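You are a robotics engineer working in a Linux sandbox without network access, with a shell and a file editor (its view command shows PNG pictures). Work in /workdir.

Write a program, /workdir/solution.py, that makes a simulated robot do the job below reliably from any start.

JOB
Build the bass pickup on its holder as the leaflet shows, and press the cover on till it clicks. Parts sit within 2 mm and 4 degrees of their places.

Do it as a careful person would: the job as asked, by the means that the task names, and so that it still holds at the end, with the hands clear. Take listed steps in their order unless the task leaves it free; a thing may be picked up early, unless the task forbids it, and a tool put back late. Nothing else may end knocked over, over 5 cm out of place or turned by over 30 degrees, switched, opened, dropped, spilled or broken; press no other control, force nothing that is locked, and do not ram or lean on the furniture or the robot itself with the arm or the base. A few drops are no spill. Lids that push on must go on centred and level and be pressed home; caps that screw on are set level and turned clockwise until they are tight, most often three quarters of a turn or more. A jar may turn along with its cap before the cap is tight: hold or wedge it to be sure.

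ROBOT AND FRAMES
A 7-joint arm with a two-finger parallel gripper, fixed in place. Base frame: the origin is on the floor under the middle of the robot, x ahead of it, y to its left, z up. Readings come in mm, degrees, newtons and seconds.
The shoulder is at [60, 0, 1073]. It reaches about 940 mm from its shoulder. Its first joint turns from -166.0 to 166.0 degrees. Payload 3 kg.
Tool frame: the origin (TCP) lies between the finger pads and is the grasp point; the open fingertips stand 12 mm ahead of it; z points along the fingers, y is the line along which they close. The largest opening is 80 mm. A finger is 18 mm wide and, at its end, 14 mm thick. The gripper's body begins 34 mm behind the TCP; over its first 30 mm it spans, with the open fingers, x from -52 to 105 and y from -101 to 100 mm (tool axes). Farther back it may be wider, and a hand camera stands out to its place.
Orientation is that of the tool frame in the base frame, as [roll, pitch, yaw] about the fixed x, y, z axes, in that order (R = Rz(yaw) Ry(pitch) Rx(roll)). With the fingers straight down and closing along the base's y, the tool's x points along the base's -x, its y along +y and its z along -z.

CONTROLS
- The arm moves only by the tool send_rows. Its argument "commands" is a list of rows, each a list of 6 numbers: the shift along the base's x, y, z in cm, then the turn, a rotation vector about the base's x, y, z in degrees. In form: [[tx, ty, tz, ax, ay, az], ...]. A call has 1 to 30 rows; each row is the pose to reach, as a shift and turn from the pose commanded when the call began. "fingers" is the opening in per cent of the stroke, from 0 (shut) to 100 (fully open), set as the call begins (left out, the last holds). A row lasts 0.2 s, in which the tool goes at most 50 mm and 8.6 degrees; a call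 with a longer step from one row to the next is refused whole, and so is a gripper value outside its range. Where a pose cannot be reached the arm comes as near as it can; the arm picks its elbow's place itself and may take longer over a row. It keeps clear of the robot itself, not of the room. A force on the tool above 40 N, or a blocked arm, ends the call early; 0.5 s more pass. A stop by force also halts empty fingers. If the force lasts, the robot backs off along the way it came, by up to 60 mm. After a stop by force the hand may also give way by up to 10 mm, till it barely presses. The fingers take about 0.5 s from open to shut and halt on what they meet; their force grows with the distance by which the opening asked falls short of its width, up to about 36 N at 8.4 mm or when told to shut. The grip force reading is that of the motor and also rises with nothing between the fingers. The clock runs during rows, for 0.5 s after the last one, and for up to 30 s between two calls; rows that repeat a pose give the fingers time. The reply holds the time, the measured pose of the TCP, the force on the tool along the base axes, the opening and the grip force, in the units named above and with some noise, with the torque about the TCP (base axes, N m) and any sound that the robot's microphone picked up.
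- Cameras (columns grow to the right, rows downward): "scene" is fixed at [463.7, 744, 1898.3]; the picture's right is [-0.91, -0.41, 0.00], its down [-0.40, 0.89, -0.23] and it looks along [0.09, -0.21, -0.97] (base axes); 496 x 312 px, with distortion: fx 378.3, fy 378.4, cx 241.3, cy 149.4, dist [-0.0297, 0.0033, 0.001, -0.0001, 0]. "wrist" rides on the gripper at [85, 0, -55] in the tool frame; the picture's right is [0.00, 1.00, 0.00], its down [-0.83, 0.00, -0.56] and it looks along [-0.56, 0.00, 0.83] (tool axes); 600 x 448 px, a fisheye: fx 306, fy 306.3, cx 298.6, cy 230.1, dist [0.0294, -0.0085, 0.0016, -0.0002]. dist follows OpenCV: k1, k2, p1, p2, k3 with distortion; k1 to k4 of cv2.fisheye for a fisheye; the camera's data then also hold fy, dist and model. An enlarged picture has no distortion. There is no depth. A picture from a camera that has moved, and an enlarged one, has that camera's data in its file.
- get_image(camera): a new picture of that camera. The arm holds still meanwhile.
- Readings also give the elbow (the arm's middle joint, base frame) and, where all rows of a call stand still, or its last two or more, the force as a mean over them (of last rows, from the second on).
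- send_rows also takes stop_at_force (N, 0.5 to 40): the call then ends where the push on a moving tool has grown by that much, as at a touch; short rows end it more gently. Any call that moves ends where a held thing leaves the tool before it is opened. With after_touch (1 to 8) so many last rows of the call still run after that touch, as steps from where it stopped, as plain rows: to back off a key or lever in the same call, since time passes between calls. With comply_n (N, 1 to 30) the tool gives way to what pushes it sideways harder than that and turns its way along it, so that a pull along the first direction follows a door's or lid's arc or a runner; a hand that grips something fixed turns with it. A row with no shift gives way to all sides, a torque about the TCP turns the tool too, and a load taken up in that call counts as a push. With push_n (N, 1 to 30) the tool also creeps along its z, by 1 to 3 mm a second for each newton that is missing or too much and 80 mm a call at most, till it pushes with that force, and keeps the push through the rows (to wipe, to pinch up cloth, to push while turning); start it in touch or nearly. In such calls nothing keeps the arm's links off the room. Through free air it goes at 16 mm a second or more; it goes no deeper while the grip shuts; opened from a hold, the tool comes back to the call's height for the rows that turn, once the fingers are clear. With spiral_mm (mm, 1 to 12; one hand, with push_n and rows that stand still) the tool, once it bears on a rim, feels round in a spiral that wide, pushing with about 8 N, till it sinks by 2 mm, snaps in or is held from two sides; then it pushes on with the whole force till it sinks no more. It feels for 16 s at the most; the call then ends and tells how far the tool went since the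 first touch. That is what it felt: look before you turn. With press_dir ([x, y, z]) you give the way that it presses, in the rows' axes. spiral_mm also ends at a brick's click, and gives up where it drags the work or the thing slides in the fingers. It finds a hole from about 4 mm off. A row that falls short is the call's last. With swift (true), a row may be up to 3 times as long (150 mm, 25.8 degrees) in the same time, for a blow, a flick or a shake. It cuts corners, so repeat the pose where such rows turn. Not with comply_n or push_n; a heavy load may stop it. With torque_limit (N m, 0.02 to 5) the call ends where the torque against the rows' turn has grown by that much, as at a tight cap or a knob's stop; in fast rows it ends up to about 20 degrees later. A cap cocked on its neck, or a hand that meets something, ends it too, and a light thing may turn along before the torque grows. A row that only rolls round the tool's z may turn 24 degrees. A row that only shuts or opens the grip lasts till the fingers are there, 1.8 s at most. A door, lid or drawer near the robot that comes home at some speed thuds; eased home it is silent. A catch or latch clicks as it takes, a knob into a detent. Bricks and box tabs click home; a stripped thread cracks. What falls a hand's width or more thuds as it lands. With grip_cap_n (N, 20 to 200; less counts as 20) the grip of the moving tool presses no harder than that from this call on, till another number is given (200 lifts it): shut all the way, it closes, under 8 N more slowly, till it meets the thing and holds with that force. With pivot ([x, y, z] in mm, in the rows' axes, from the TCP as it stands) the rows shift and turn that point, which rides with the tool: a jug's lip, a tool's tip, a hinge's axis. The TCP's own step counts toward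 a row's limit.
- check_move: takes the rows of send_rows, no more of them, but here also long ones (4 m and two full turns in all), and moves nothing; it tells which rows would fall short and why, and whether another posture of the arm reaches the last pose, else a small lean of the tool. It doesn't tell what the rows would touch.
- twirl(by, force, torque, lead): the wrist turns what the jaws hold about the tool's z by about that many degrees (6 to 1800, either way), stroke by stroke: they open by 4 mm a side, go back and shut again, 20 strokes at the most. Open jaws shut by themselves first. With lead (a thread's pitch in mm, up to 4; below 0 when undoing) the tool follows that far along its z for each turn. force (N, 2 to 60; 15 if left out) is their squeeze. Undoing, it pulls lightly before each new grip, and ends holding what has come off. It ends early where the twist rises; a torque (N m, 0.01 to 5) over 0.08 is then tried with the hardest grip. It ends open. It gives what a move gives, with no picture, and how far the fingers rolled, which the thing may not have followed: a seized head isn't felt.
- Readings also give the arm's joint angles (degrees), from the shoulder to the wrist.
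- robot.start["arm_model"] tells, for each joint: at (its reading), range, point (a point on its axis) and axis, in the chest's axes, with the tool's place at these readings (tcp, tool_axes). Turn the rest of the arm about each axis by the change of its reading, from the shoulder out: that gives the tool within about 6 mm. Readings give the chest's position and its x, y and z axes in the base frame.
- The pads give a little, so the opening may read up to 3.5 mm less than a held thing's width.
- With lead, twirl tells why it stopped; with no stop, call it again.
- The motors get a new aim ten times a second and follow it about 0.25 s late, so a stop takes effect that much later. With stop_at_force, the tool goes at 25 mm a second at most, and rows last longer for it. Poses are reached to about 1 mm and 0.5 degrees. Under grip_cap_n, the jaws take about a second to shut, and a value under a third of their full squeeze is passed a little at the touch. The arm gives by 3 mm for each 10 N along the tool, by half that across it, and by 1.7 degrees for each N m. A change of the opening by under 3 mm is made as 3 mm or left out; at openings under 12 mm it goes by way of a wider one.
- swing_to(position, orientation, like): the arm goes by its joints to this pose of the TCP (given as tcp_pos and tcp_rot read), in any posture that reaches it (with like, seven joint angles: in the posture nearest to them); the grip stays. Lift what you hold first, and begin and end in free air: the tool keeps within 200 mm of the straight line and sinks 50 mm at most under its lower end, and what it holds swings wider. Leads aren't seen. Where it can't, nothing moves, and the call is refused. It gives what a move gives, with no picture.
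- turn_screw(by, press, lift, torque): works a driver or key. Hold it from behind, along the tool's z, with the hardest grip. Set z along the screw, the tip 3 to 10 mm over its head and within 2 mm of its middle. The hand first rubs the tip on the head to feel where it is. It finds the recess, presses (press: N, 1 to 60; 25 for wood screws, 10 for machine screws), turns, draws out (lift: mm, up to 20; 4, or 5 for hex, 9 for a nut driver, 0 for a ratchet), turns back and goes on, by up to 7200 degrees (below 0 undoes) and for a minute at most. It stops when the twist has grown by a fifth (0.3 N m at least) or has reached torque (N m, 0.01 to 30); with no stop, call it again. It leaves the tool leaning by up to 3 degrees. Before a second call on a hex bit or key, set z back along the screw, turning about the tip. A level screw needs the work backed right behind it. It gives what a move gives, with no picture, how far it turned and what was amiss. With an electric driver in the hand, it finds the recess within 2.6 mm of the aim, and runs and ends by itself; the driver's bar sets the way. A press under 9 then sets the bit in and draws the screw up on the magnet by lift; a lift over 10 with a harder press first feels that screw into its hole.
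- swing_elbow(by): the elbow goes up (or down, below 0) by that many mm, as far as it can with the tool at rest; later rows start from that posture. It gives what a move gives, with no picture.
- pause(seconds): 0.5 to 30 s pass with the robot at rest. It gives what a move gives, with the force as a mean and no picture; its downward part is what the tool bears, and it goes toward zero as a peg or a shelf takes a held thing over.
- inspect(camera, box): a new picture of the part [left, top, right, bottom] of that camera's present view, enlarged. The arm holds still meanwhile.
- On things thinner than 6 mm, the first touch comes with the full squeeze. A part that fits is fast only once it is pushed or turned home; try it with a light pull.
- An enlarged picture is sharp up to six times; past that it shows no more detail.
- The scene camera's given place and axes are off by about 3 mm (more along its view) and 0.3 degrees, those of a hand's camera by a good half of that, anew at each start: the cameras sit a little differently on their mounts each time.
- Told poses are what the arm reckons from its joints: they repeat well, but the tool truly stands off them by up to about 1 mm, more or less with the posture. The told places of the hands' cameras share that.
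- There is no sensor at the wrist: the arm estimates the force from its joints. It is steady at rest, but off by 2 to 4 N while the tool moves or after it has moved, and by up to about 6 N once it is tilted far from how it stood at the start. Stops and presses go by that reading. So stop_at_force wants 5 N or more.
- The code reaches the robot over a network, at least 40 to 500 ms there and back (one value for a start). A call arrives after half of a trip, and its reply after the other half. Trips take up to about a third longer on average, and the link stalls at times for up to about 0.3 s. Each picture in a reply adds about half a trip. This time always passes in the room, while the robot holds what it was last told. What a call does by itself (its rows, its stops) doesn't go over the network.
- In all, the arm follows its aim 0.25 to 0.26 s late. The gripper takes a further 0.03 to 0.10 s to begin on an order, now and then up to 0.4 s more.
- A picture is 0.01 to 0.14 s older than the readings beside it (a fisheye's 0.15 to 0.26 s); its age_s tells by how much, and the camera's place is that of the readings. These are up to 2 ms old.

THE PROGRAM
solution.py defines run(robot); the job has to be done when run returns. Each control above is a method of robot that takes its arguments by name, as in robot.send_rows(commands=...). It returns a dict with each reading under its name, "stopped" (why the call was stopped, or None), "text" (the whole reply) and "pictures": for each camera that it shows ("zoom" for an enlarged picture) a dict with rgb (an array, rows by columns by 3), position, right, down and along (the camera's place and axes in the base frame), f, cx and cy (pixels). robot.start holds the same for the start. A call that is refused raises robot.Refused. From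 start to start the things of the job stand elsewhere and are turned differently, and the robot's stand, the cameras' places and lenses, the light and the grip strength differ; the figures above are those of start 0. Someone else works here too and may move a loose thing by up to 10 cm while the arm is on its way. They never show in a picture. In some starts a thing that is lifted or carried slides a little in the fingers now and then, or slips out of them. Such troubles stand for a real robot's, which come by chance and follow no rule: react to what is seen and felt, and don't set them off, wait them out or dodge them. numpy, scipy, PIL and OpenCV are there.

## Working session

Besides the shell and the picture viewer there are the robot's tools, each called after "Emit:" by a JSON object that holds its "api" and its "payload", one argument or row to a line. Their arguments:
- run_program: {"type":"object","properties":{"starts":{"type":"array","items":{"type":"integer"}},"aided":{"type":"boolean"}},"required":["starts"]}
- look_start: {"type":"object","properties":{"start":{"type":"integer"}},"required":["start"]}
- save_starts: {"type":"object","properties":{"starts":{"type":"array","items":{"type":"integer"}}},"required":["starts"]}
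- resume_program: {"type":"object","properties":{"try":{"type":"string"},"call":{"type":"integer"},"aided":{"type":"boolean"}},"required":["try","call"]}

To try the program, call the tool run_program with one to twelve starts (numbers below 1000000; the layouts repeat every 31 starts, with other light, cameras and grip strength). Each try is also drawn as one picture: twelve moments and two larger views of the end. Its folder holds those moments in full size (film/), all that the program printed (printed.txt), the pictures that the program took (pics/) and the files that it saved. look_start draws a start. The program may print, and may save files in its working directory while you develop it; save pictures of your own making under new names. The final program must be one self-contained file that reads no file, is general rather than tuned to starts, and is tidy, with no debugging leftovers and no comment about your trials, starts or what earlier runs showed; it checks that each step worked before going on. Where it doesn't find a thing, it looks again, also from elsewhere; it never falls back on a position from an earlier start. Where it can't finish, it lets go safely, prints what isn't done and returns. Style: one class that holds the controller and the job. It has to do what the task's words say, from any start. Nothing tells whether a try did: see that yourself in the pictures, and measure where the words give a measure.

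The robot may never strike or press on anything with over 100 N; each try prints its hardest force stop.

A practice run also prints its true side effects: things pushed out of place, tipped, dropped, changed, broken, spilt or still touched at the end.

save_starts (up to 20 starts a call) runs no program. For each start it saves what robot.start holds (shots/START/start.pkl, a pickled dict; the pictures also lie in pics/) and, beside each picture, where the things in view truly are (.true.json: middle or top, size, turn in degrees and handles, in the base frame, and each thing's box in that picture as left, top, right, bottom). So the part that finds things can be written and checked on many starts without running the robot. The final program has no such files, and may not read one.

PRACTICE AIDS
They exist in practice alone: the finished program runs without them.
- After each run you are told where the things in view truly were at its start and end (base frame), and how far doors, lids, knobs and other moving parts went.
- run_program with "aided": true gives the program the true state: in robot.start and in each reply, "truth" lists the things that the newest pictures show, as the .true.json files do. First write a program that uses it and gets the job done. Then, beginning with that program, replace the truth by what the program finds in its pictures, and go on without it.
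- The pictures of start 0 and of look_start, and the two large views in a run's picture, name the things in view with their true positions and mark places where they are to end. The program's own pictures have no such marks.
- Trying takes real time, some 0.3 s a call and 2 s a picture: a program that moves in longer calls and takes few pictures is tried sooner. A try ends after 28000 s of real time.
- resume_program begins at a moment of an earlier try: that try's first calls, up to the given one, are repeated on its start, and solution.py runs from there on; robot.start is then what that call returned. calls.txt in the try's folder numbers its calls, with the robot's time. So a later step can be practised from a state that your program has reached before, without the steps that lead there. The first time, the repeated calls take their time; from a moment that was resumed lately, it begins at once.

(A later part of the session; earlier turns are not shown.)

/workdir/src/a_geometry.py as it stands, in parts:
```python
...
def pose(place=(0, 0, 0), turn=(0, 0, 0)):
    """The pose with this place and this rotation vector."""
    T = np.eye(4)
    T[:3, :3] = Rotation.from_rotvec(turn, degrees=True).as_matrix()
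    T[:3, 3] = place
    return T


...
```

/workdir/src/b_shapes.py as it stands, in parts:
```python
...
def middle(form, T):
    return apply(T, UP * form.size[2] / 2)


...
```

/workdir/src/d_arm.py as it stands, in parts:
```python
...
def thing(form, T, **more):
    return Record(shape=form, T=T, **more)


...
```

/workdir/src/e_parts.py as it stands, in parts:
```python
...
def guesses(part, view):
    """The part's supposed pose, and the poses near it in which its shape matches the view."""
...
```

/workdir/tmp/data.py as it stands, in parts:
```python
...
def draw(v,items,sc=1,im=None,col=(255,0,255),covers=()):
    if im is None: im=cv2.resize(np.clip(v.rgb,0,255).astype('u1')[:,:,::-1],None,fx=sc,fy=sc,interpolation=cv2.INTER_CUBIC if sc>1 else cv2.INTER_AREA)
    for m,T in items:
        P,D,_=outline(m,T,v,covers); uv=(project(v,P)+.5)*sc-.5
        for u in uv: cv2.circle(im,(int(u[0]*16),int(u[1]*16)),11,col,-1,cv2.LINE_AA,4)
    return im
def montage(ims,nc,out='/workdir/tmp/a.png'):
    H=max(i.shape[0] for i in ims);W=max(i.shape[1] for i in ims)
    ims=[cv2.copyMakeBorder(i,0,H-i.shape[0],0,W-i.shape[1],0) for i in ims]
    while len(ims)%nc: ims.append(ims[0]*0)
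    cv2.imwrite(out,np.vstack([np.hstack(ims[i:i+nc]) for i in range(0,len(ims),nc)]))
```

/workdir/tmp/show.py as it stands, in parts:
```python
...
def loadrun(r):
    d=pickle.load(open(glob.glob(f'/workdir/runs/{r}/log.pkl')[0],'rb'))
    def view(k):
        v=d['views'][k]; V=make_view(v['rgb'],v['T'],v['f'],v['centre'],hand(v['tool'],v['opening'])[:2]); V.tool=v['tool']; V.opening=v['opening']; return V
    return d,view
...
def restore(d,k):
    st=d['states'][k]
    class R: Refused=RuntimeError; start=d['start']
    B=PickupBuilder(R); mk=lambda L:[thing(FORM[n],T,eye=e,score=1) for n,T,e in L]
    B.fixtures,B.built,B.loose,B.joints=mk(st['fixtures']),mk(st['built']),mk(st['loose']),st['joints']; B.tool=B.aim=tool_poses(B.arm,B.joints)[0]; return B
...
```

Emit:
{"api": "run_program", "payload": {
  "starts": [99,104,113,105,121,106],
  "aided": true
}}

```text
start 99: the program ran to its end; ended at 659 s after 431 calls; force stops 0; side effects: none; picture: runs/024_start99/film.png
truly, at the start (base frame, mm): pickup baseplate middle [280.0, 672.0, 925.0], turned -83.0 degrees; bar magnet middle [507.0, 542.0, 903.0], turned 144.0 degrees; wound coil middle [618.0, 542.0, 907.0], turned 142.0 degrees; pole piece middle [374.0, 706.0, 909.0], turned -65.0 degrees; pole piece middle [412.0, 687.0, 905.0], turned 1.0 degrees; pole piece middle [261.0, 520.0, 909.0], turned -137.0 degrees; pole piece middle [361.0, 555.0, 909.0], turned -153.0 degrees; pickup cover middle [600.0, 690.0, 912.0], turned 138.0 degrees; leaflet middle [405.0, 358.0, 1033.0], turned 180.0 degrees
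truly, at the end (base frame, mm): pickup baseplate middle [415.0, 612.0, 930.0], turned 180.0 degrees; wound coil middle [415.0, 613.0, 937.0], turned 180.0 degrees; pole piece middle [425.0, 612.0, 940.0], turned -79.0 degrees; pole piece middle [406.0, 612.0, 940.0], turned 44.0 degrees; pole piece middle [387.0, 613.0, 940.0], turned -70.0 degrees; pole piece middle [444.0, 613.0, 940.0], turned -79.0 degrees; pickup cover middle [573.0, 651.0, 915.0], turned 138.0 degrees; pickup parts board middle [266.0, 635.0, 908.0], turned -173.0 degrees; leaflet middle [405.0, 358.0, 1033.0], turned 180.0 degrees; blue bar clamp handle middle [409.0, 759.0, 747.0], turned to -0.0 degrees (shut 0.0, open 360.0); blue bar clamp pad middle [505.0, 759.0, 747.0], slid to -0.0 (shut 0.0, open 25.0); blue bar clamp jaw middle [465.0, 759.0, 734.0], slid to 0.0 (shut 0.0, open 420.0); fret spacing card middle [799.0, 601.0, 902.0], turned 118.0 degrees; blue bar clamp middle [590.0, 759.0, 734.0], turned 180.0 degrees; grey bar clamp handle middle [389.0, 769.0, 608.0], turned to 0.0 degrees (shut 0.0, open 360.0); grey bar clamp pad middle [485.0, 769.0, 608.0], slid to 0.0 (shut 0.0, open 25.0)
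truly, parts that move: blue bar clamp handle turns from 0 (shut) to 360 (open) degrees: -0 at the start, -0 to -0 on the way, -0 at the end; blue bar clamp jaw slides from 0 (shut) to 420 (open) mm: 0 at the start, 0 to 0 on the way, 0 at the end; blue bar clamp pad slides from 0 (shut) to 25 (open) mm: -0 at the start, -0 to -0 on the way, -0 at the end; grey bar clamp handle turns from 0 (shut) to 360 (open) degrees: 0 at the start, 0 to 0 on the way, 0 at the end; grey bar clamp jaw slides from 0 (shut) to 420 (open) mm: 0 at the start, 0 to 0 on the way, 0 at the end; grey bar clamp pad slides from 0 (shut) to 25 (open) mm: 0 at the start, 0 to 0 on the way, 0 at the end; outer handscrew handle turns from 0 (shut) to 360 (open) degrees: -0 at the start, -0 to -0 on the way, -0 at the end; handscrew jaw turns from -12 (shut) to 38 (open) degrees: -0 at the start, -0 to -0 on the way, -0 at the end
120 drag coil [-75.1 -27.5   0. ] p 0
370 put_down pole piece
436 Trying again: the cover is not where it was.
455 Trying again: there is no good view of the cover.
474 Trying again: there is no good view of the cover.
503 Trying again: the cover is not where it was.
532 drag cover [ -53.7 -107.3    0. ] p 47
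588 Trying again: the cover is not where it was.
615 Trying again: the cover is not where it was.
646 Trying again: the cover is not where it was.
652 Trying again: there is no good view of the pole piece.
653 Trying again: there is no good view of the pole piece.
654 Trying again: there is no good view of the pole piece.
655 Trying again: there is no good view of the pole piece.
657 Trying again: there is no good view of the pole piece.
658 Trying again: there is no good view of the pole piece.
658 Giving up: there is no good view of the pole piece. Not done: seat the cover, press the cover home.
659 built 7 real 997s cpu 210s views 111

start 104: the program ran to its end; ended at 480 s after 299 calls; force stops 0; side effects: none; picture: runs/024_start104/film.png
truly, at the start (base frame, mm): pickup baseplate middle [326.0, 449.0, 925.0], turned 136.0 degrees; bar magnet middle [434.0, 588.0, 903.0], turned -68.0 degrees; wound coil middle [680.0, 437.0, 907.0], turned -26.0 degrees; pole piece middle [442.0, 390.0, 909.0], turned 17.0 degrees; pole piece middle [593.0, 450.0, 909.0], turned 142.0 degrees; pole piece middle [614.0, 377.0, 909.0], turned 112.0 degrees; pole piece middle [558.0, 568.0, 909.0], turned 124.0 degrees; pickup cover middle [759.0, 543.0, 912.0], turned 119.0 degrees; pickup parts board middle [350.0, 499.0, 908.0], turned 178.0 degrees; leaflet middle [505.0, 258.0, 1033.0], turned 180.0 degrees
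truly, at the end (base frame, mm): pickup baseplate middle [516.0, 512.0, 930.0], turned 180.0 degrees; wound coil middle [516.0, 512.0, 937.0], turned 0.0 degrees; pole piece middle [487.0, 513.0, 940.0], turned 77.0 degrees; pole piece middle [526.0, 512.0, 940.0], turned 158.0 degrees; pole piece middle [544.0, 513.0, 940.0], turned 171.0 degrees; pole piece middle [507.0, 513.0, 940.0], turned 65.0 degrees; pickup cover middle [516.0, 512.0, 936.0], turned -180.0 degrees; pickup parts board middle [350.0, 499.0, 908.0], turned 178.0 degrees; leaflet middle [505.0, 258.0, 1033.0], turned 180.0 degrees; blue bar clamp handle middle [509.0, 659.0, 747.0], turned to -0.0 degrees (shut 0.0, open 360.0); blue bar clamp pad middle [604.0, 659.0, 747.0], slid to -0.0 (shut 0.0, open 25.0); blue bar clamp jaw middle [565.0, 659.0, 734.0], slid to 0.0 (shut 0.0, open 420.0); fret spacing card middle [899.0, 501.0, 902.0], turned 118.0 degrees; blue bar clamp middle [690.0, 659.0, 734.0], turned 180.0 degrees; grey bar clamp handle middle [489.0, 669.0, 608.0], turned to 0.0 degrees (shut 0.0, open 360.0); grey bar clamp pad middle [584.0, 669.0, 608.0], slid to 0.0 (shut 0.0, open 25.0)
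truly, parts that move: blue bar clamp handle turns from 0 (shut) to 360 (open) degrees: -0 at the start, -0 to -0 on the way, -0 at the end; blue bar clamp jaw slides from 0 (shut) to 420 (open) mm: 0 at the start, 0 to 0 on the way, 0 at the end; blue bar clamp pad slides from 0 (shut) to 25 (open) mm: -0 at the start, -0 to -0 on the way, -0 at the end; grey bar clamp handle turns from 0 (shut) to 360 (open) degrees: 0 at the start, 0 to 0 on the way, 0 at the end; grey bar clamp pad slides from 0 (shut) to 25 (open) mm: 0 at the start, 0 to 0 on the way, 0 at the end; grey bar clamp jaw slides from 0 (shut) to 420 (open) mm: 0 at the start, 0 to 0 on the way, 0 at the end; outer handscrew handle turns from 0 (shut) to 360 (open) degrees: -0 at the start, -0 to -0 on the way, -0 at the end; handscrew jaw turns from -12 (shut) to 38 (open) degrees: -0 at the start, -0 to -0 on the way, -0 at the end
374 drag cover [-116.7  -27.9    0. ] p 47
477 The pickup is built, and its cover has clicked home.
480 built 8 real 711s cpu 128s views 61

start 113: the program ran to its end; ended at 969 s after 487 calls; force stops 0; side effects: none; picture: runs/024_start113/film.png
truly, at the start (base frame, mm): pickup baseplate middle [569.0, 404.0, 915.0], turned 20.0 degrees; bar magnet middle [334.0, 426.0, 920.0], turned -142.0 degrees; wound coil middle [631.0, 421.0, 907.0], turned -106.0 degrees; pole piece middle [692.0, 498.0, 909.0], turned 132.0 degrees; pole piece middle [462.0, 460.0, 909.0], turned -150.0 degrees; pole piece middle [424.0, 409.0, 909.0], turned -114.0 degrees; pole piece middle [424.0, 443.0, 905.0], turned -92.0 degrees; pickup cover middle [699.0, 567.0, 912.0], turned 19.0 degrees; pickup parts board middle [365.0, 512.0, 908.0], turned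 180.0 degrees; leaflet middle [505.0, 258.0, 1033.0], turned 180.0 degrees
truly, at the end (base frame, mm): pickup cover middle [699.0, 567.0, 912.0], turned 19.0 degrees; blue bar clamp pad middle [604.0, 659.0, 747.0], slid to -0.0 (shut 0.0, open 25.0); blue bar clamp jaw middle [565.0, 660.0, 734.0], slid to 0.0 (shut 0.0, open 420.0); blue bar clamp handle middle [508.0, 659.0, 747.0], turned to -0.0 degrees (shut 0.0, open 360.0); blue bar clamp middle [690.0, 660.0, 734.0], turned -180.0 degrees; fret spacing card middle [898.0, 501.0, 902.0], turned 118.0 degrees; pickup parts board middle [365.0, 512.0, 908.0], turned -180.0 degrees; grey bar clamp pad middle [584.0, 669.0, 608.0], slid to 0.0 (shut 0.0, open 25.0); grey bar clamp jaw middle [545.0, 670.0, 594.0], slid to 0.0 (shut 0.0, open 420.0); grey bar clamp handle middle [488.0, 669.0, 608.0], turned to 0.0 degrees (shut 0.0, open 360.0); grey bar clamp middle [670.0, 670.0, 595.0], turned -180.0 degrees; blue pencil middle [1007.0, 454.0, 906.0], turned 108.0 degrees; outer handscrew handle middle [895.0, 323.0, 926.0], turned to -0.0 degrees (shut 0.0, open 360.0); leaflet middle [505.0, 258.0, 1033.0], turned 180.0 degrees; mahogany offcut middle [1088.0, 590.0, 933.0], turned 135.0 degrees
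truly, parts that move: blue bar clamp handle turns from 0 (shut) to 360 (open) degrees: -0 at the start, -0 to -0 on the way, -0 at the end; blue bar clamp pad slides from 0 (shut) to 25 (open) mm: -0 at the start, -0 to -0 on the way, -0 at the end; blue bar clamp jaw slides from 0 (shut) to 420 (open) mm: 0 at the start, 0 to 0 on the way, 0 at the end; outer handscrew handle turns from 0 (shut) to 360 (open) degrees: -0 at the start, -0 to -0 on the way, -0 at the end; grey bar clamp handle turns from 0 (shut) to 360 (open) degrees: 0 at the start, 0 to 0 on the way, 0 at the end; grey bar clamp jaw slides from 0 (shut) to 420 (open) mm: 0 at the start, 0 to 0 on the way, 0 at the end; handscrew jaw turns from -12 (shut) to 38 (open) degrees: -0 at the start, -0 to -0 on the way, -0 at the end; inner handscrew handle turns from 0 (shut) to 360 (open) degrees: -0 at the start, -0 to -0 on the way, -0 at the end
386 Trying again: the pole piece is not where it was.
431 Trying again: the pole piece is not where it was.
458 Trying again: there is no good view of the pole piece.
511 Trying again: there is no good view of the pole piece.
575 Trying again: the pole piece is not where it was.
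619 Trying again: the pole piece is not where it was.
665 Trying again: the pole piece is not where it was.
691 Trying again: there is no good view of the pole piece.
759 Trying again: the pole piece is not where it was.
800 Trying again: the pole piece is not where it was.
845 Trying again: the pole piece is not where it was.
885 Trying again: the pole piece is not where it was.
922 Trying again: the pole piece is not where it was.
965 Trying again: the pole piece is not where it was.
965 Giving up: the pole piece is not where it was. Not done: seat the pole piece, seat the cover, press the cover 
969 built 6 real 1265s cpu 267s views 143

start 105: the program ran to its end; ended at 629 s after 368 calls; force stops 0; side effects: none; picture: runs/024_start105/film.png
truly, at the start (base frame, mm): pickup baseplate middle [309.0, 614.0, 925.0], turned -89.0 degrees; bar magnet middle [549.0, 572.0, 911.0], turned 78.0 degrees; wound coil middle [578.0, 577.0, 907.0], turned -70.0 degrees; pole piece middle [643.0, 479.0, 909.0], turned 84.0 degrees; pole piece middle [510.0, 642.0, 909.0], turned -126.0 degrees; pole piece middle [415.0, 448.0, 909.0], turned 93.0 degrees; pole piece middle [343.0, 437.0, 909.0], turned -8.0 degrees; pickup cover middle [679.0, 557.0, 912.0], turned 128.0 degrees; leaflet middle [455.0, 308.0, 1033.0], turned 180.0 degrees
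truly, at the end (base frame, mm): pickup baseplate middle [465.0, 562.0, 930.0], turned -180.0 degrees; bar magnet middle [548.0, 572.0, 911.0], turned 78.0 degrees; wound coil middle [578.0, 577.0, 907.0], turned -70.0 degrees; pole piece middle [643.0, 479.0, 909.0], turned 84.0 degrees; pole piece middle [510.0, 642.0, 909.0], turned -126.0 degrees; pole piece middle [415.0, 448.0, 909.0], turned 93.0 degrees; pole piece middle [343.0, 437.0, 909.0], turned -8.0 degrees; pickup cover middle [679.0, 557.0, 912.0], turned 128.0 degrees; pickup parts board middle [291.0, 579.0, 908.0], turned -179.0 degrees; leaflet middle [455.0, 308.0, 1033.0], turned 180.0 degrees; blue bar clamp handle middle [458.0, 709.0, 747.0], turned to -0.0 degrees (shut 0.0, open 360.0); blue bar clamp jaw middle [515.0, 710.0, 734.0], slid to 0.0 (shut 0.0, open 420.0); blue bar clamp pad middle [554.0, 709.0, 747.0], slid to -0.0 (shut 0.0, open 25.0); grey bar clamp handle middle [438.0, 719.0, 608.0], turned to 0.0 degrees (shut 0.0, open 360.0); grey bar clamp pad middle [534.0, 719.0, 608.0], slid to 0.0 (shut 0.0, open 25.0); grey bar clamp jaw middle [495.0, 720.0, 594.0], slid to 0.0 (shut 0.0, open 420.0)
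truly, parts that move: blue bar clamp handle turns from 0 (shut) to 360 (open) degrees: -0 at the start, -0 to -0 on the way, -0 at the end; blue bar clamp jaw slides from 0 (shut) to 420 (open) mm: 0 at the start, 0 to 0 on the way, 0 at the end; blue bar clamp pad slides from 0 (shut) to 25 (open) mm: -0 at the start, -0 to -0 on the way, -0 at the end; grey bar clamp handle turns from 0 (shut) to 360 (open) degrees: 0 at the start, 0 to 0 on the way, 0 at the end; grey bar clamp jaw slides from 0 (shut) to 420 (open) mm: 0 at the start, 0 to 0 on the way, 0 at the end; grey bar clamp pad slides from 0 (shut) to 25 (open) mm: 0 at the start, 0 to 0 on the way, 0 at the end; outer handscrew handle turns from 0 (shut) to 360 (open) degrees: -0 at the start, -0 to -0 on the way, -0 at the end; handscrew jaw turns from -12 (shut) to 38 (open) degrees: -0 at the start, -0 to -0 on the way, -0 at the end
95 Trying again: the magnet is not where it was.
130 Trying again: the magnet is not where it was.
171 Trying again: the magnet is not where it was.
213 Trying again: the magnet is not where it was.
252 Trying again: the magnet is not where it was.
313 Trying again: the fingers missed the magnet.
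348 Trying again: the magnet is not where it was.
384 Trying again: the magnet is not where it was.
420 Trying again: the magnet is not where it was.
430 not seated baseplate
497 Trying again: the magnet cannot be reached.
566 Trying again: the fingers missed the magnet.
584 Trying again: the magnet was not found.
626 Trying again: the magnet is not where it was.
626 Giving up: the magnet is not where it was. Not done: seat the magnet, seat the coil, seat the pole piece, seat
629 built 1 real 889s cpu 182s views 117

start 121: the program ran to its end; ended at 661 s after 329 calls; force stops 0; side effects: none; picture: runs/024_start121/film.png
truly, at the start (base frame, mm): pickup baseplate middle [440.0, 680.0, 910.0], turned -169.0 degrees; bar magnet middle [375.0, 528.0, 906.0], turned 87.0 degrees; wound coil middle [625.0, 548.0, 907.0], turned -22.0 degrees; pole piece middle [384.0, 584.0, 909.0], turned 143.0 degrees; pole piece middle [313.0, 501.0, 909.0], turned 38.0 degrees; pole piece middle [556.0, 529.0, 909.0], turned -74.0 degrees; pole piece middle [487.0, 473.0, 909.0], turned -20.0 degrees; pickup cover middle [605.0, 704.0, 912.0], turned 38.0 degrees; leaflet middle [455.0, 358.0, 1033.0], turned 180.0 degrees
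truly, at the end (base frame, mm): pickup baseplate middle [465.0, 612.0, 930.0], turned -180.0 degrees; bar magnet middle [374.0, 503.0, 906.0], turned 87.0 degrees; wound coil middle [625.0, 548.0, 907.0], turned -22.0 degrees; pole piece middle [384.0, 584.0, 909.0], turned 143.0 degrees; pole piece middle [313.0, 501.0, 909.0], turned 38.0 degrees; pole piece middle [556.0, 529.0, 909.0], turned -74.0 degrees; pole piece middle [487.0, 473.0, 909.0], turned -20.0 degrees; pickup cover middle [605.0, 704.0, 912.0], turned 38.0 degrees; leaflet middle [455.0, 358.0, 1033.0], turned 180.0 degrees; pickup parts board middle [315.0, 612.0, 908.0], turned 180.0 degrees
truly, parts that move: outer handscrew handle turns from 0 (shut) to 360 (open) degrees: -0 at the start, -0 to -0 on the way, -0 at the end; blue bar clamp handle turns from 0 (shut) to 360 (open) degrees: -0 at the start, -0 to -0 on the way, -0 at the end; blue bar clamp pad slides from 0 (shut) to 25 (open) mm: -0 at the start, -0 to -0 on the way, -0 at the end; blue bar clamp jaw slides from 0 (shut) to 420 (open) mm: 0 at the start, 0 to 0 on the way, 0 at the end; grey bar clamp handle turns from 0 (shut) to 360 (open) degrees: 0 at the start, 0 to 0 on the way, 0 at the end; grey bar clamp pad slides from 0 (shut) to 25 (open) mm: 0 at the start, 0 to 0 on the way, 0 at the end; grey bar clamp jaw slides from 0 (shut) to 420 (open) mm: 0 at the start, 0 to 0 on the way, 0 at the end; handscrew jaw turns from -12 (shut) to 38 (open) degrees: -0 at the start, -0 to -0 on the way, -0 at the end
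106 drag magnet [ -1.3 -25.    0. ] p 0
159 Trying again: the magnet cannot be reached.
206 Trying again: the magnet cannot be reached.
253 Trying again: the magnet cannot be reached.
299 Trying again: the magnet cannot be reached.
351 Trying again: the magnet cannot be reached.
403 Trying again: the magnet cannot be reached.
434 Trying again: there is no good view of the magnet.
462 Trying again: the magnet was not found.
504 Trying again: the magnet is not where it was.
542 Trying again: the magnet is not where it was.
586 Trying again: the magnet cannot be reached.
631 Trying again: the magnet is not where it was.
654 Trying again: the magnet was not found.
654 Giving up: the magnet was not found. Not done: seat the magnet, seat the coil, seat the pole piece, seat the p
660 built 1 real 900s cpu 224s views 111

start 106: the program ran to its end; ended at 1076 s after 515 calls; force stops 0; side effects: none; picture: runs/024_start106/film.png
truly, at the start (base frame, mm): 
truly, at the end (base frame, mm): pickup baseplate middle [415.0, 612.0, 930.0], turned -180.0 degrees; wound coil middle [415.0, 612.0, 937.0], turned 0.0 degrees; pole piece middle [443.0, 612.0, 940.0], turned -20.0 degrees; pole piece middle [387.0, 612.0, 940.0], turned 80.0 degrees; pole piece middle [405.0, 612.0, 940.0], turned 27.0 degrees; pole piece middle [425.0, 612.0, 940.0], turned -84.0 degrees; pickup cover middle [609.0, 701.0, 915.0], turned -124.0 degrees; pickup parts board middle [258.0, 620.0, 908.0], turned -175.0 degrees; blue bar clamp handle middle [409.0, 759.0, 747.0], turned to -0.0 degrees (shut 0.0, open 360.0); blue bar clamp jaw middle [465.0, 759.0, 734.0], slid to 0.0 (shut 0.0, open 420.0); blue bar clamp pad middle [505.0, 759.0, 747.0], slid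 to -0.0 (shut 0.0, open 25.0); leaflet middle [418.0, 370.0, 1033.0], turned 180.0 degrees; grey bar clamp handle middle [389.0, 769.0, 608.0], turned to 0.0 degrees (shut 0.0, open 360.0); grey bar clamp jaw middle [445.0, 769.0, 594.0], slid to 0.0 (shut 0.0, open 420.0); grey bar clamp pad middle [485.0, 769.0, 608.0], slid to 0.0 (shut 0.0, open 25.0)
truly, parts that move: blue bar clamp handle turns from 0 (shut) to 360 (open) degrees: -0 at the start, -0 to -0 on the way, -0 at the end; blue bar clamp jaw slides from 0 (shut) to 420 (open) mm: 0 at the start, 0 to 0 on the way, 0 at the end; blue bar clamp pad slides from 0 (shut) to 25 (open) mm: -0 at the start, -0 to -0 on the way, -0 at the end; grey bar clamp handle turns from 0 (shut) to 360 (open) degrees: 0 at the start, 0 to 0 on the way, 0 at the end; grey bar clamp jaw slides from 0 (shut) to 420 (open) mm: 0 at the start, 0 to 0 on the way, 0 at the end; grey bar clamp pad slides from 0 (shut) to 25 (open) mm: 0 at the start, 0 to 0 on the way, 0 at the end; outer handscrew handle turns from 0 (shut) to 360 (open) degrees: -0 at the start, -0 to -0 on the way, -0 at the end; handscrew jaw turns from -12 (shut) to 38 (open) degrees: -0 at the start, -0 to -0 on the way, -0 at the end
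393 drag cover [ -3.5 -24.7   0. ] p 47
444 drag cover [  0. -25.   0.] p 47
494 drag cover [-75.   27.7   0. ] p 35
546 drag cover [-79.5   8.7   0. ] p 47
603 drag cover [  1.9 -24.9   0. ] p 60
665 drag cover [  3.3 -24.8   0. ] p 60
726 drag cover [-116.6   28.4    0. ] p 47
784 drag cover [-116.6   28.4    0. ] p 47
843 drag cover [-115.8   31.3    0. ] p 47
904 drag cover [-115.9   31.2    0. ] p 47
964 drag cover [-115.4   32.8    0. ] p 47
1018 Trying again: there is no good view of the cover.
1039 Trying again: there is no good view of the cover.
1070 Trying again: the cover is not where it was.
1070 Giving up: the cover is not where it was. Not done: seat the cover, press the cover home.
1076 built 7 real 1424s cpu 374s views 129
```

```bash
cd /workdir/tmp; f(){ awk -v a=$2 -v b=$3 '$1>=a && $1<=b' ../runs/024_start$1/log.txt | grep -E "$4" | sed 's/ d \[[^]]*\]//; s/  */ /g' | cut -c1-${5:-150}; echo; }; f 99 420 570 'fit#|survey|!!|feel|stop|plan'; f 113 370 440 'fit#|survey|!!|plan'; f 105 80 135 'fit#|!!|plan'; f 121 90 160 'fit#|!!|plan|feel|stop'
```

```text
425 feel left 0.4 F [1.6 0.7 0.3]
429 fit#52 rest pole v[58] 0.83 [406.9 612.0 930.0 h-0.4 t0.0] E [ 0.9 0. -0.5]
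429 plan st20 cover None
436 fit#53 rest cove v[59, 60] 0.30 [600.5 688.9 898.7 h137.7 t0.0] E [-0.3 -1.1 -1.6]
436 !! Trying again: the cover is not where it was.
447 fit#54 rest pole v[61, 62] 0.91 [406.7 611.5 929.9 h-0.3 t0.0] E [ 0.2 -0.8 -0.6]
455 survey v63 cove[392.5 610.9 900.0 h-0.2 t0.0]0.39
455 plan st22 cover None
455 !! Trying again: there is no good view of the cover.
467 fit#55 rest pole v[67, 68] 0.59 [406.9 611.4 930.2 h-0.3 t0.0] E [-0. -1.1 -0.3]
474 survey v69 cove[437.7 609.8 900.0 h-0.3 t0.0]0.41
474 plan st24 cover None
474 !! Trying again: there is no good view of the cover.
485 fit#56 rest pole v[73, 74] 0.90 [406.8 611.6 929.4 h-0.3 t0.0] E [ 0.1 -0.9 -1.1]
494 survey v75 cove[277.6 716.4 917.0 h7.1 t0.0]0.38
494 plan st26 cover ('[277.0 716.3 939.4 h7.1 t170.0]', 'w', 30.8, 'p', 10, 1.1, 40.8)
503 fit#57 rest cove v[79, 80] 0.14 [263.5 724.6 905.7 h6.9 t0.0] E [-329.6 76.1 5.4]
503 !! Trying again: the cover is not where it was.
515 fit#58 rest pole v[81, 82] 0.56 [406.9 611.9 928.9 h-0.3 t0.0] E [ 0.7 0.5 -1.6]
524 survey v83 cove[596.4 688.7 900.0 h138.6 t0.0]0.40
524 plan st28 cover None
532 fit#59 rest cove v[87, 88] 0.44 [600.3 688.8 898.4 h137.4 t0.0] E [-0.9 -0.9 -1.9]
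532 plan st29 cover None
532 !! drag cover [ -53.7 -107.3 0. ] p 47
559 feel left 5.0 F [ 1. -0.3 7.6]
564 feel left -0.1 F [ 1.2 -0.4 -0.2]

374 fit#41 rest pole v[42] 0.78 [525.1 511.6 930.5 h-0.0 t0.0] E [ 0.1 -0.4 0. ]
374 plan st13 pole piece ('[416.3 446.5 915.6 h-179.7 t148.0]', 'w', 9.5, 'p', -32, 5.1, 14.5)
386 fit#42 rest pole v[43, 44] 0.35 [409.9 443.0 904.5 h178.6 t90.0] E [-4.6 -0.3 -0.5]
386 !! Trying again: the pole piece is not where it was.
396 fit#43 rest pole v[45, 46] 0.84 [525.2 511.2 931.1 h0.0 t0.0] E [ 0.2 -0.8 0.6]
411 survey v47 cove[698.3 568.5 900.0 h18.8 t0.0]0.57 pole[411.8 447.2 904.7 h0.3 t90.0]0.06
411 plan st15 pole piece ('[427.4 447.1 915.0 h179.8 t160.0]', 'w', 9.5, 'p', 20, 1.6, 19.5)
431 fit#44 rest pole v[51, 52] 0.16 [408.6 436.9 909.2 h0.6 t90.0] E [5.9 6.1 4.2]
431 !! Trying again: the pole piece is not where it was.

87 fit#6 rest base v[12] 0.53 [466.4 561.9 921.1 h-180.0 t0.0] E [-1.4 0.1 -0.8]
87 plan st3 magnet ('[546.5 571.1 936.1 h-104.4 t170.0]', 'w', 12.5, 'p', -10, 1.6, 22.5)
95 fit#7 rest magn v[13, 14] 0.44 [548.8 573.6 907.7 h77.8 t14.5] E [-0.9 -1. -0.4]
95 !! Trying again: the magnet is not where it was.
104 fit#8 rest base v[15, 16] 0.57 [464.7 561.8 921.4 h179.9 t0.1] E [-0.1 -0.4 -0.5]
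116 plan st5 magnet ('[546.5 571.3 936.1 h-104.9 t170.0]', 'w', 12.5, 'p', -10, 2.2, 22.5)
130 fit#9 rest magn v[21, 22] 0.39 [548.9 573.6 907.3 h77.8 t14.2] E [-0.9 -0.9 -0.8]
130 !! Trying again: the magnet is not where it was.

92 fit#6 rest base v[12] 0.54 [464.8 611.7 921.9 h0.3 t0.0] E [-0.2 -0.3 0. ]
92 plan st3 magnet ('[370.6 529.9 915.4 h176.9 t170.0]', 'w', 64, 'p', -10, 3.7, 69)
106 fit#7 rest magn v[13, 14] 0.68 [372.1 528.5 905.2 h87.1 t89.6] E [-0.1 0.4 -0.8]
106 plan st4 magnet None
106 !! drag magnet [ -1.3 -25. 0. ] p 0
125 feel left 5.9 F [-1.2 1.5 12.7]
126 feel left 5.8 F [ 0.5 5.1 13.2]
143 plan st6 magnet None
159 fit#8 rest magn v[19, 20] 0.71 [370.7 503.7 906.1 h86.8 t90.0] E [-0.6 0. 0.1]
159 plan st7 magnet None
159 !! Trying again: the magnet cannot be reached.
```

```bash
cd /workdir/tmp; python show.py 024_start99 4 0.6 v59 53 v60 v87 && cp a.png b.png; python show.py 024_start113 4 0.6 v43 42 v51 44 && cp a.png c.png;  python show.py 024_start105 4 0.6 v13 7 && cp a.png d.png; python show.py 024_start121 4 0.6 7 8; python -c "
import cv2,numpy as np
a,b,c,d=[cv2.imread(x+'.png') for x in 'abcd'];cv2.imwrite('a.png',np.vstack([b,c,np.hstack([d[:,:720],a[:,:720]])]))"
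```

```text
(no output)
```

View /workdir/tmp/a.png

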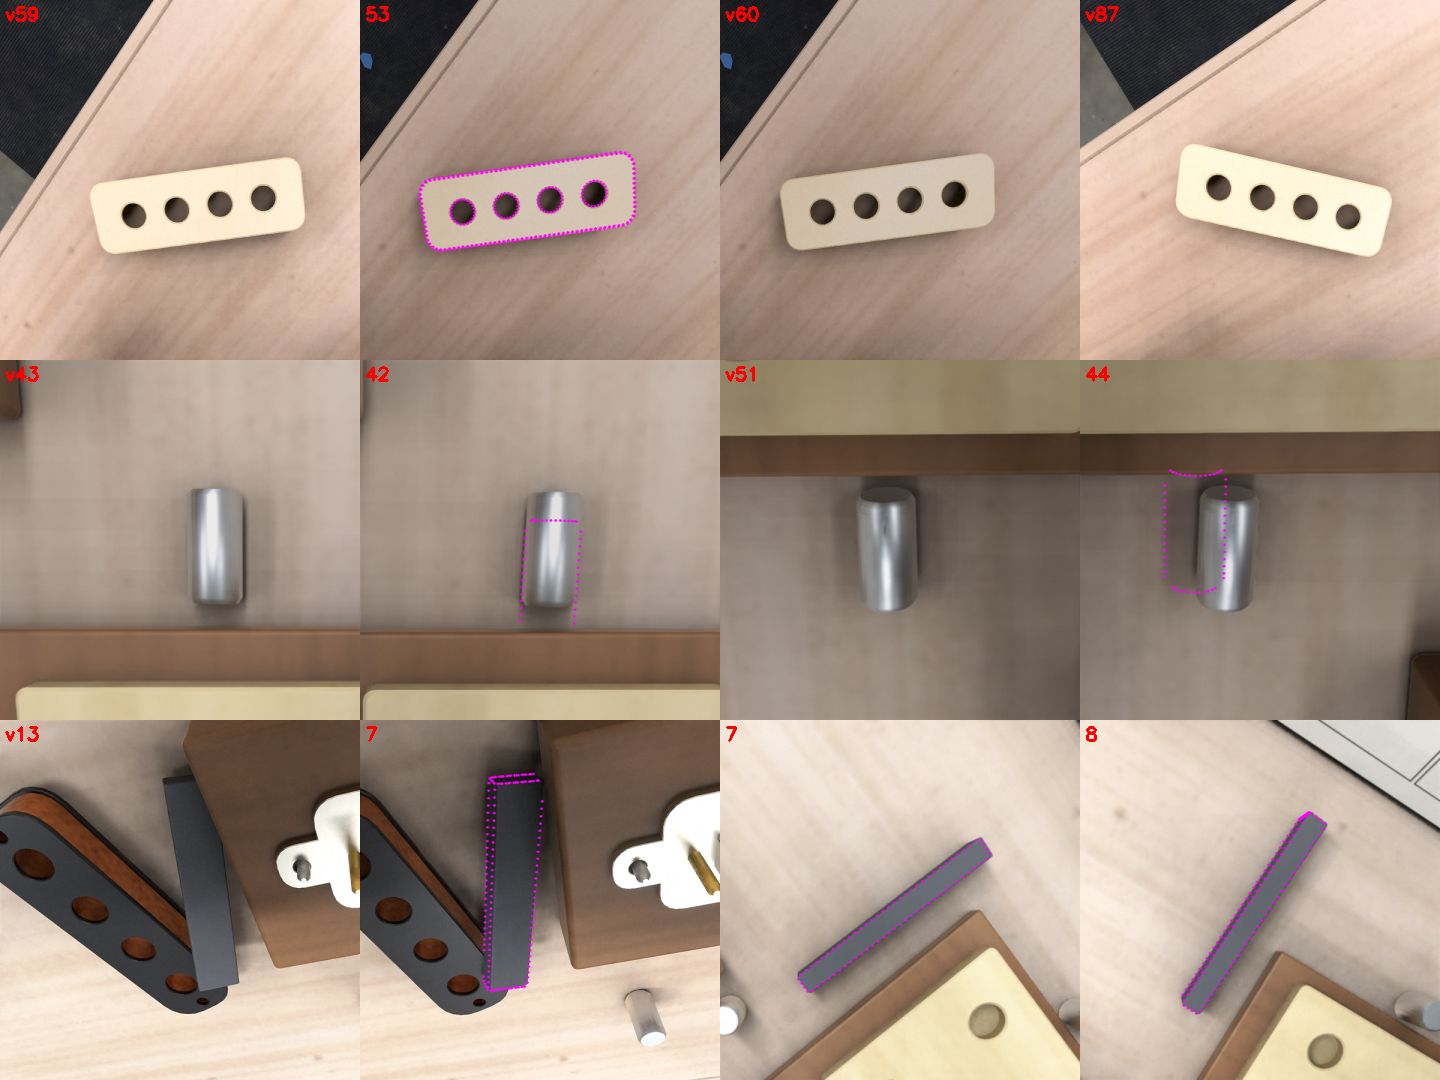

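```bash
cd /workdir/tmp; for r in 024_start104 024_start106 020_start106 020_start104 020_start100 020_start121 020_start120; do echo $r; grep -E '!! drag|feel left|survey|stop' ../runs/$r/log.txt | awk '/drag/{n=0;p=1} p{print} /survey/{p=0}' | sed 's/  */ /g; s/survey v[0-9]* //; s/ pole.*//; s/feel left//' | cut -c1-62 | head -20 | tr '\n' ';' ; echo; done
```

```text
024_start104
374 !! drag cover [-116.7 -27.9 0. ] p 47;401  0.4 F [ 1.8 -0.1 3.8];407  0.7 F [2.7 1.4 6.9];421 cove[606.9 553.6 900.0 h119.7 t0.0]0.59;
024_start106
393 !! drag cover [ -3.5 -24.7 0. ] p 47;418  -0.3 F [-0.2 -1.3 1.4];419  -0.0 F [ 0.6 -0.7 -1.5];435 cove[624.8 691.9 900.1 h32.0 t0.1]0.59;444 !! drag cover [ 0. -25. 0.] p 47;468  0.3 F [-0.2 -1.8 0.3];469  -0.0 F [-0.6 -0.5 -0.5];485 cove[628.2 685.4 900.1 h37.6 t0.1]0.57;494 !! drag cover [-75. 27.7 0. ] p 35;523  -0.4 F [-0.8 -1.3 1.1];527  -0.2 F [ 0.4 -1.9 -1.5];537 cove[620.4 694.2 900.0 h25.6 t0.1]0.55;546 !! drag cover [-79.5 8.7 0. ] p 47;574  4.8 F [-1.1 -2.3 8.3];579  0.2 F [ 0.4 -3. -0.9];594 cove[633.7 697.5 900.1 h36.3 t0.1]0.60;603 !! drag cover [ 1.9 -24.9 0. ] p 60;636  0.1 F [-1.8 -1.3 1.4];637  -0.0 F [-1.9 -0.1 -1.2];656 cove[636.1 694.2 900.1 h39.6 t0.1]0.59;
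020_start106
357 !! drag cover [ -17. -118.8 0. ] p 47;382  0.0 F [-0.1 -1.6 2.2];388  -0.2 F [ 0.5 -0.7 0.7];403 cove[624.2 690.5 900.1 h32.7 t0.1]0.59;408 !! drag cover [-52.7 -60.2 0. ] p 47;435  4.9 F [-0.3 -2.3 9.2];439  -0.6 F [-0.4 -1.2 -0.8];454 cove[620.3 689.1 900.1 h34.2 t0.1]0.56;460 !! drag cover [-76.9 -92.1 0. ] p 47;486  4.8 F [ 0.6 -1.9 8. ];492  0.3 F [-0.2 -1.2 -0.4];507 cove[604.2 692.5 900.1 h52.1 t0.1]0.59;512 !! drag cover [-73.6 -94.8 0. ] p 35;545  4.9 F [ 0.6 -2.4 8.3];551  4.8 F [3.1 1.5 8.4];566 cove[537.0 608.1 900.0 h47.5 t0.1]0.60;
020_start104
323 !! drag cover [-104.5 -59. 0. ] p 47;354  4.5 F [ 0.2 1.5 11.5];359  4.6 F [ 2.1 0.9 11.4];372 cove[669.0 496.8 900.0 h119.6 t0.1]0.60;377 !! drag cover [-38.2 -70.3 0. ] p 35;400  0.3 F [2.7 0. 1.9];400 stop [638.2 493.2 934.7] F [ 2.7 -0.1 0.6] w 80.1 row 6: t;401  0.7 F [ 2.7 -0.1 0.6];410 cove[656.5 485.8 900.0 h114.8 t0.1]0.57;
020_start100
416 !! drag cover [-78.1 17.3 0. ] p 0;442  5.2 F [-2.9 -0.6 12.2];442 stop [418.2 405.4 937.2] F [ 1. -0.5 -0.8] w 79.9 row 7: t;444  5.4 F [ 1. -0.5 -0.8];458 cove[475.5 366.4 900.0 h167.5 t0.0]0.60;
020_start121

020_start120
196 !! drag coil [-85.9 -83.8 0. ] p 35;220  -0.2 F [1. 3.2 2. ];225  -0.3 F [1.2 3.7 2.6];239 cove[767.8 598.3 900.0 h144.9 t0.0]0.57;618 !! drag cover [-79.9 4.2 0. ] p 60;647  4.4 F [ 1.1 0.5 10.7];651  4.4 F [ 2.6 -1.2 10.1];661 cove[702.2 599.6 900.0 h147.8 t0.0]0.59;671 !! drag cover [ -64. -101.5 0. ] p 47;696  -0.8 F [2.1 3.3 1.5];701  -0.0 F [2.2 4.6 1.6];714 cove[640.2 498.6 900.0 h151.8 t0.0]0.60;
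```

```bash
cd /workdir/tmp; cat > t6.py <<'E'
from show import *
np.set_printoptions(precision=2,suppress=True)
d,view=loadrun('024_start113'); B=restore(d,13); ims=[]
for n in (42,44):
    f=d['log'][n]; V=[view(k) for k in f['views']]
    T0=pose((423.8,443,900),UP*-2)@POLE_LYING
    for vs in (V,V[:1],V[1:]):
        T,s=fit(POLE,T0,vs,(2,1.2,.8,.5),(3,3,2.5,.3,.3,5),B.fixtures); print(n,middle(POLE,T),s)
    T,s=fit(POLE,T0,V,(2,1.2,.8,.5),(3,3,2.5,.3,.3,5),B.fixtures)
    ims+=[draw(v,[(POLE,T)],1)[130:470,150:450] for v in V]
    part=thing(POLE,f['start'],eye=f['eye']); print([middle(POLE,T) for T in guesses(part,V[-1])])
montage(ims,4)
E
python t6.py
```

```text
42 [424.04 442.59 904.47] 0.6538717627035708
42 [424.04 442.55 904.7 ] 0.676292116622213
42 [424.04 443.03 904.56] 0.5623353871961513
[array([423.06, 446.58, 904.72]), array([415.96, 445.98, 909.52]), array([429.26, 445.28, 909.52]), array([424.08, 444.58, 904.72]), array([420.08, 443.58, 904.72])]
44 [423.91 442.79 904.26] 0.529042095148811
44 [424.01 442.77 904.23] 0.5984750884270916
44 [423.85 442.78 904.3 ] 0.6410715773091311
[array([421.28, 447.16, 904.72]), array([411.38, 440.26, 909.52]), array([414.18, 440.96, 909.52]), array([420.31, 437.16, 904.72]), array([424.31, 438.16, 904.72])]
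```

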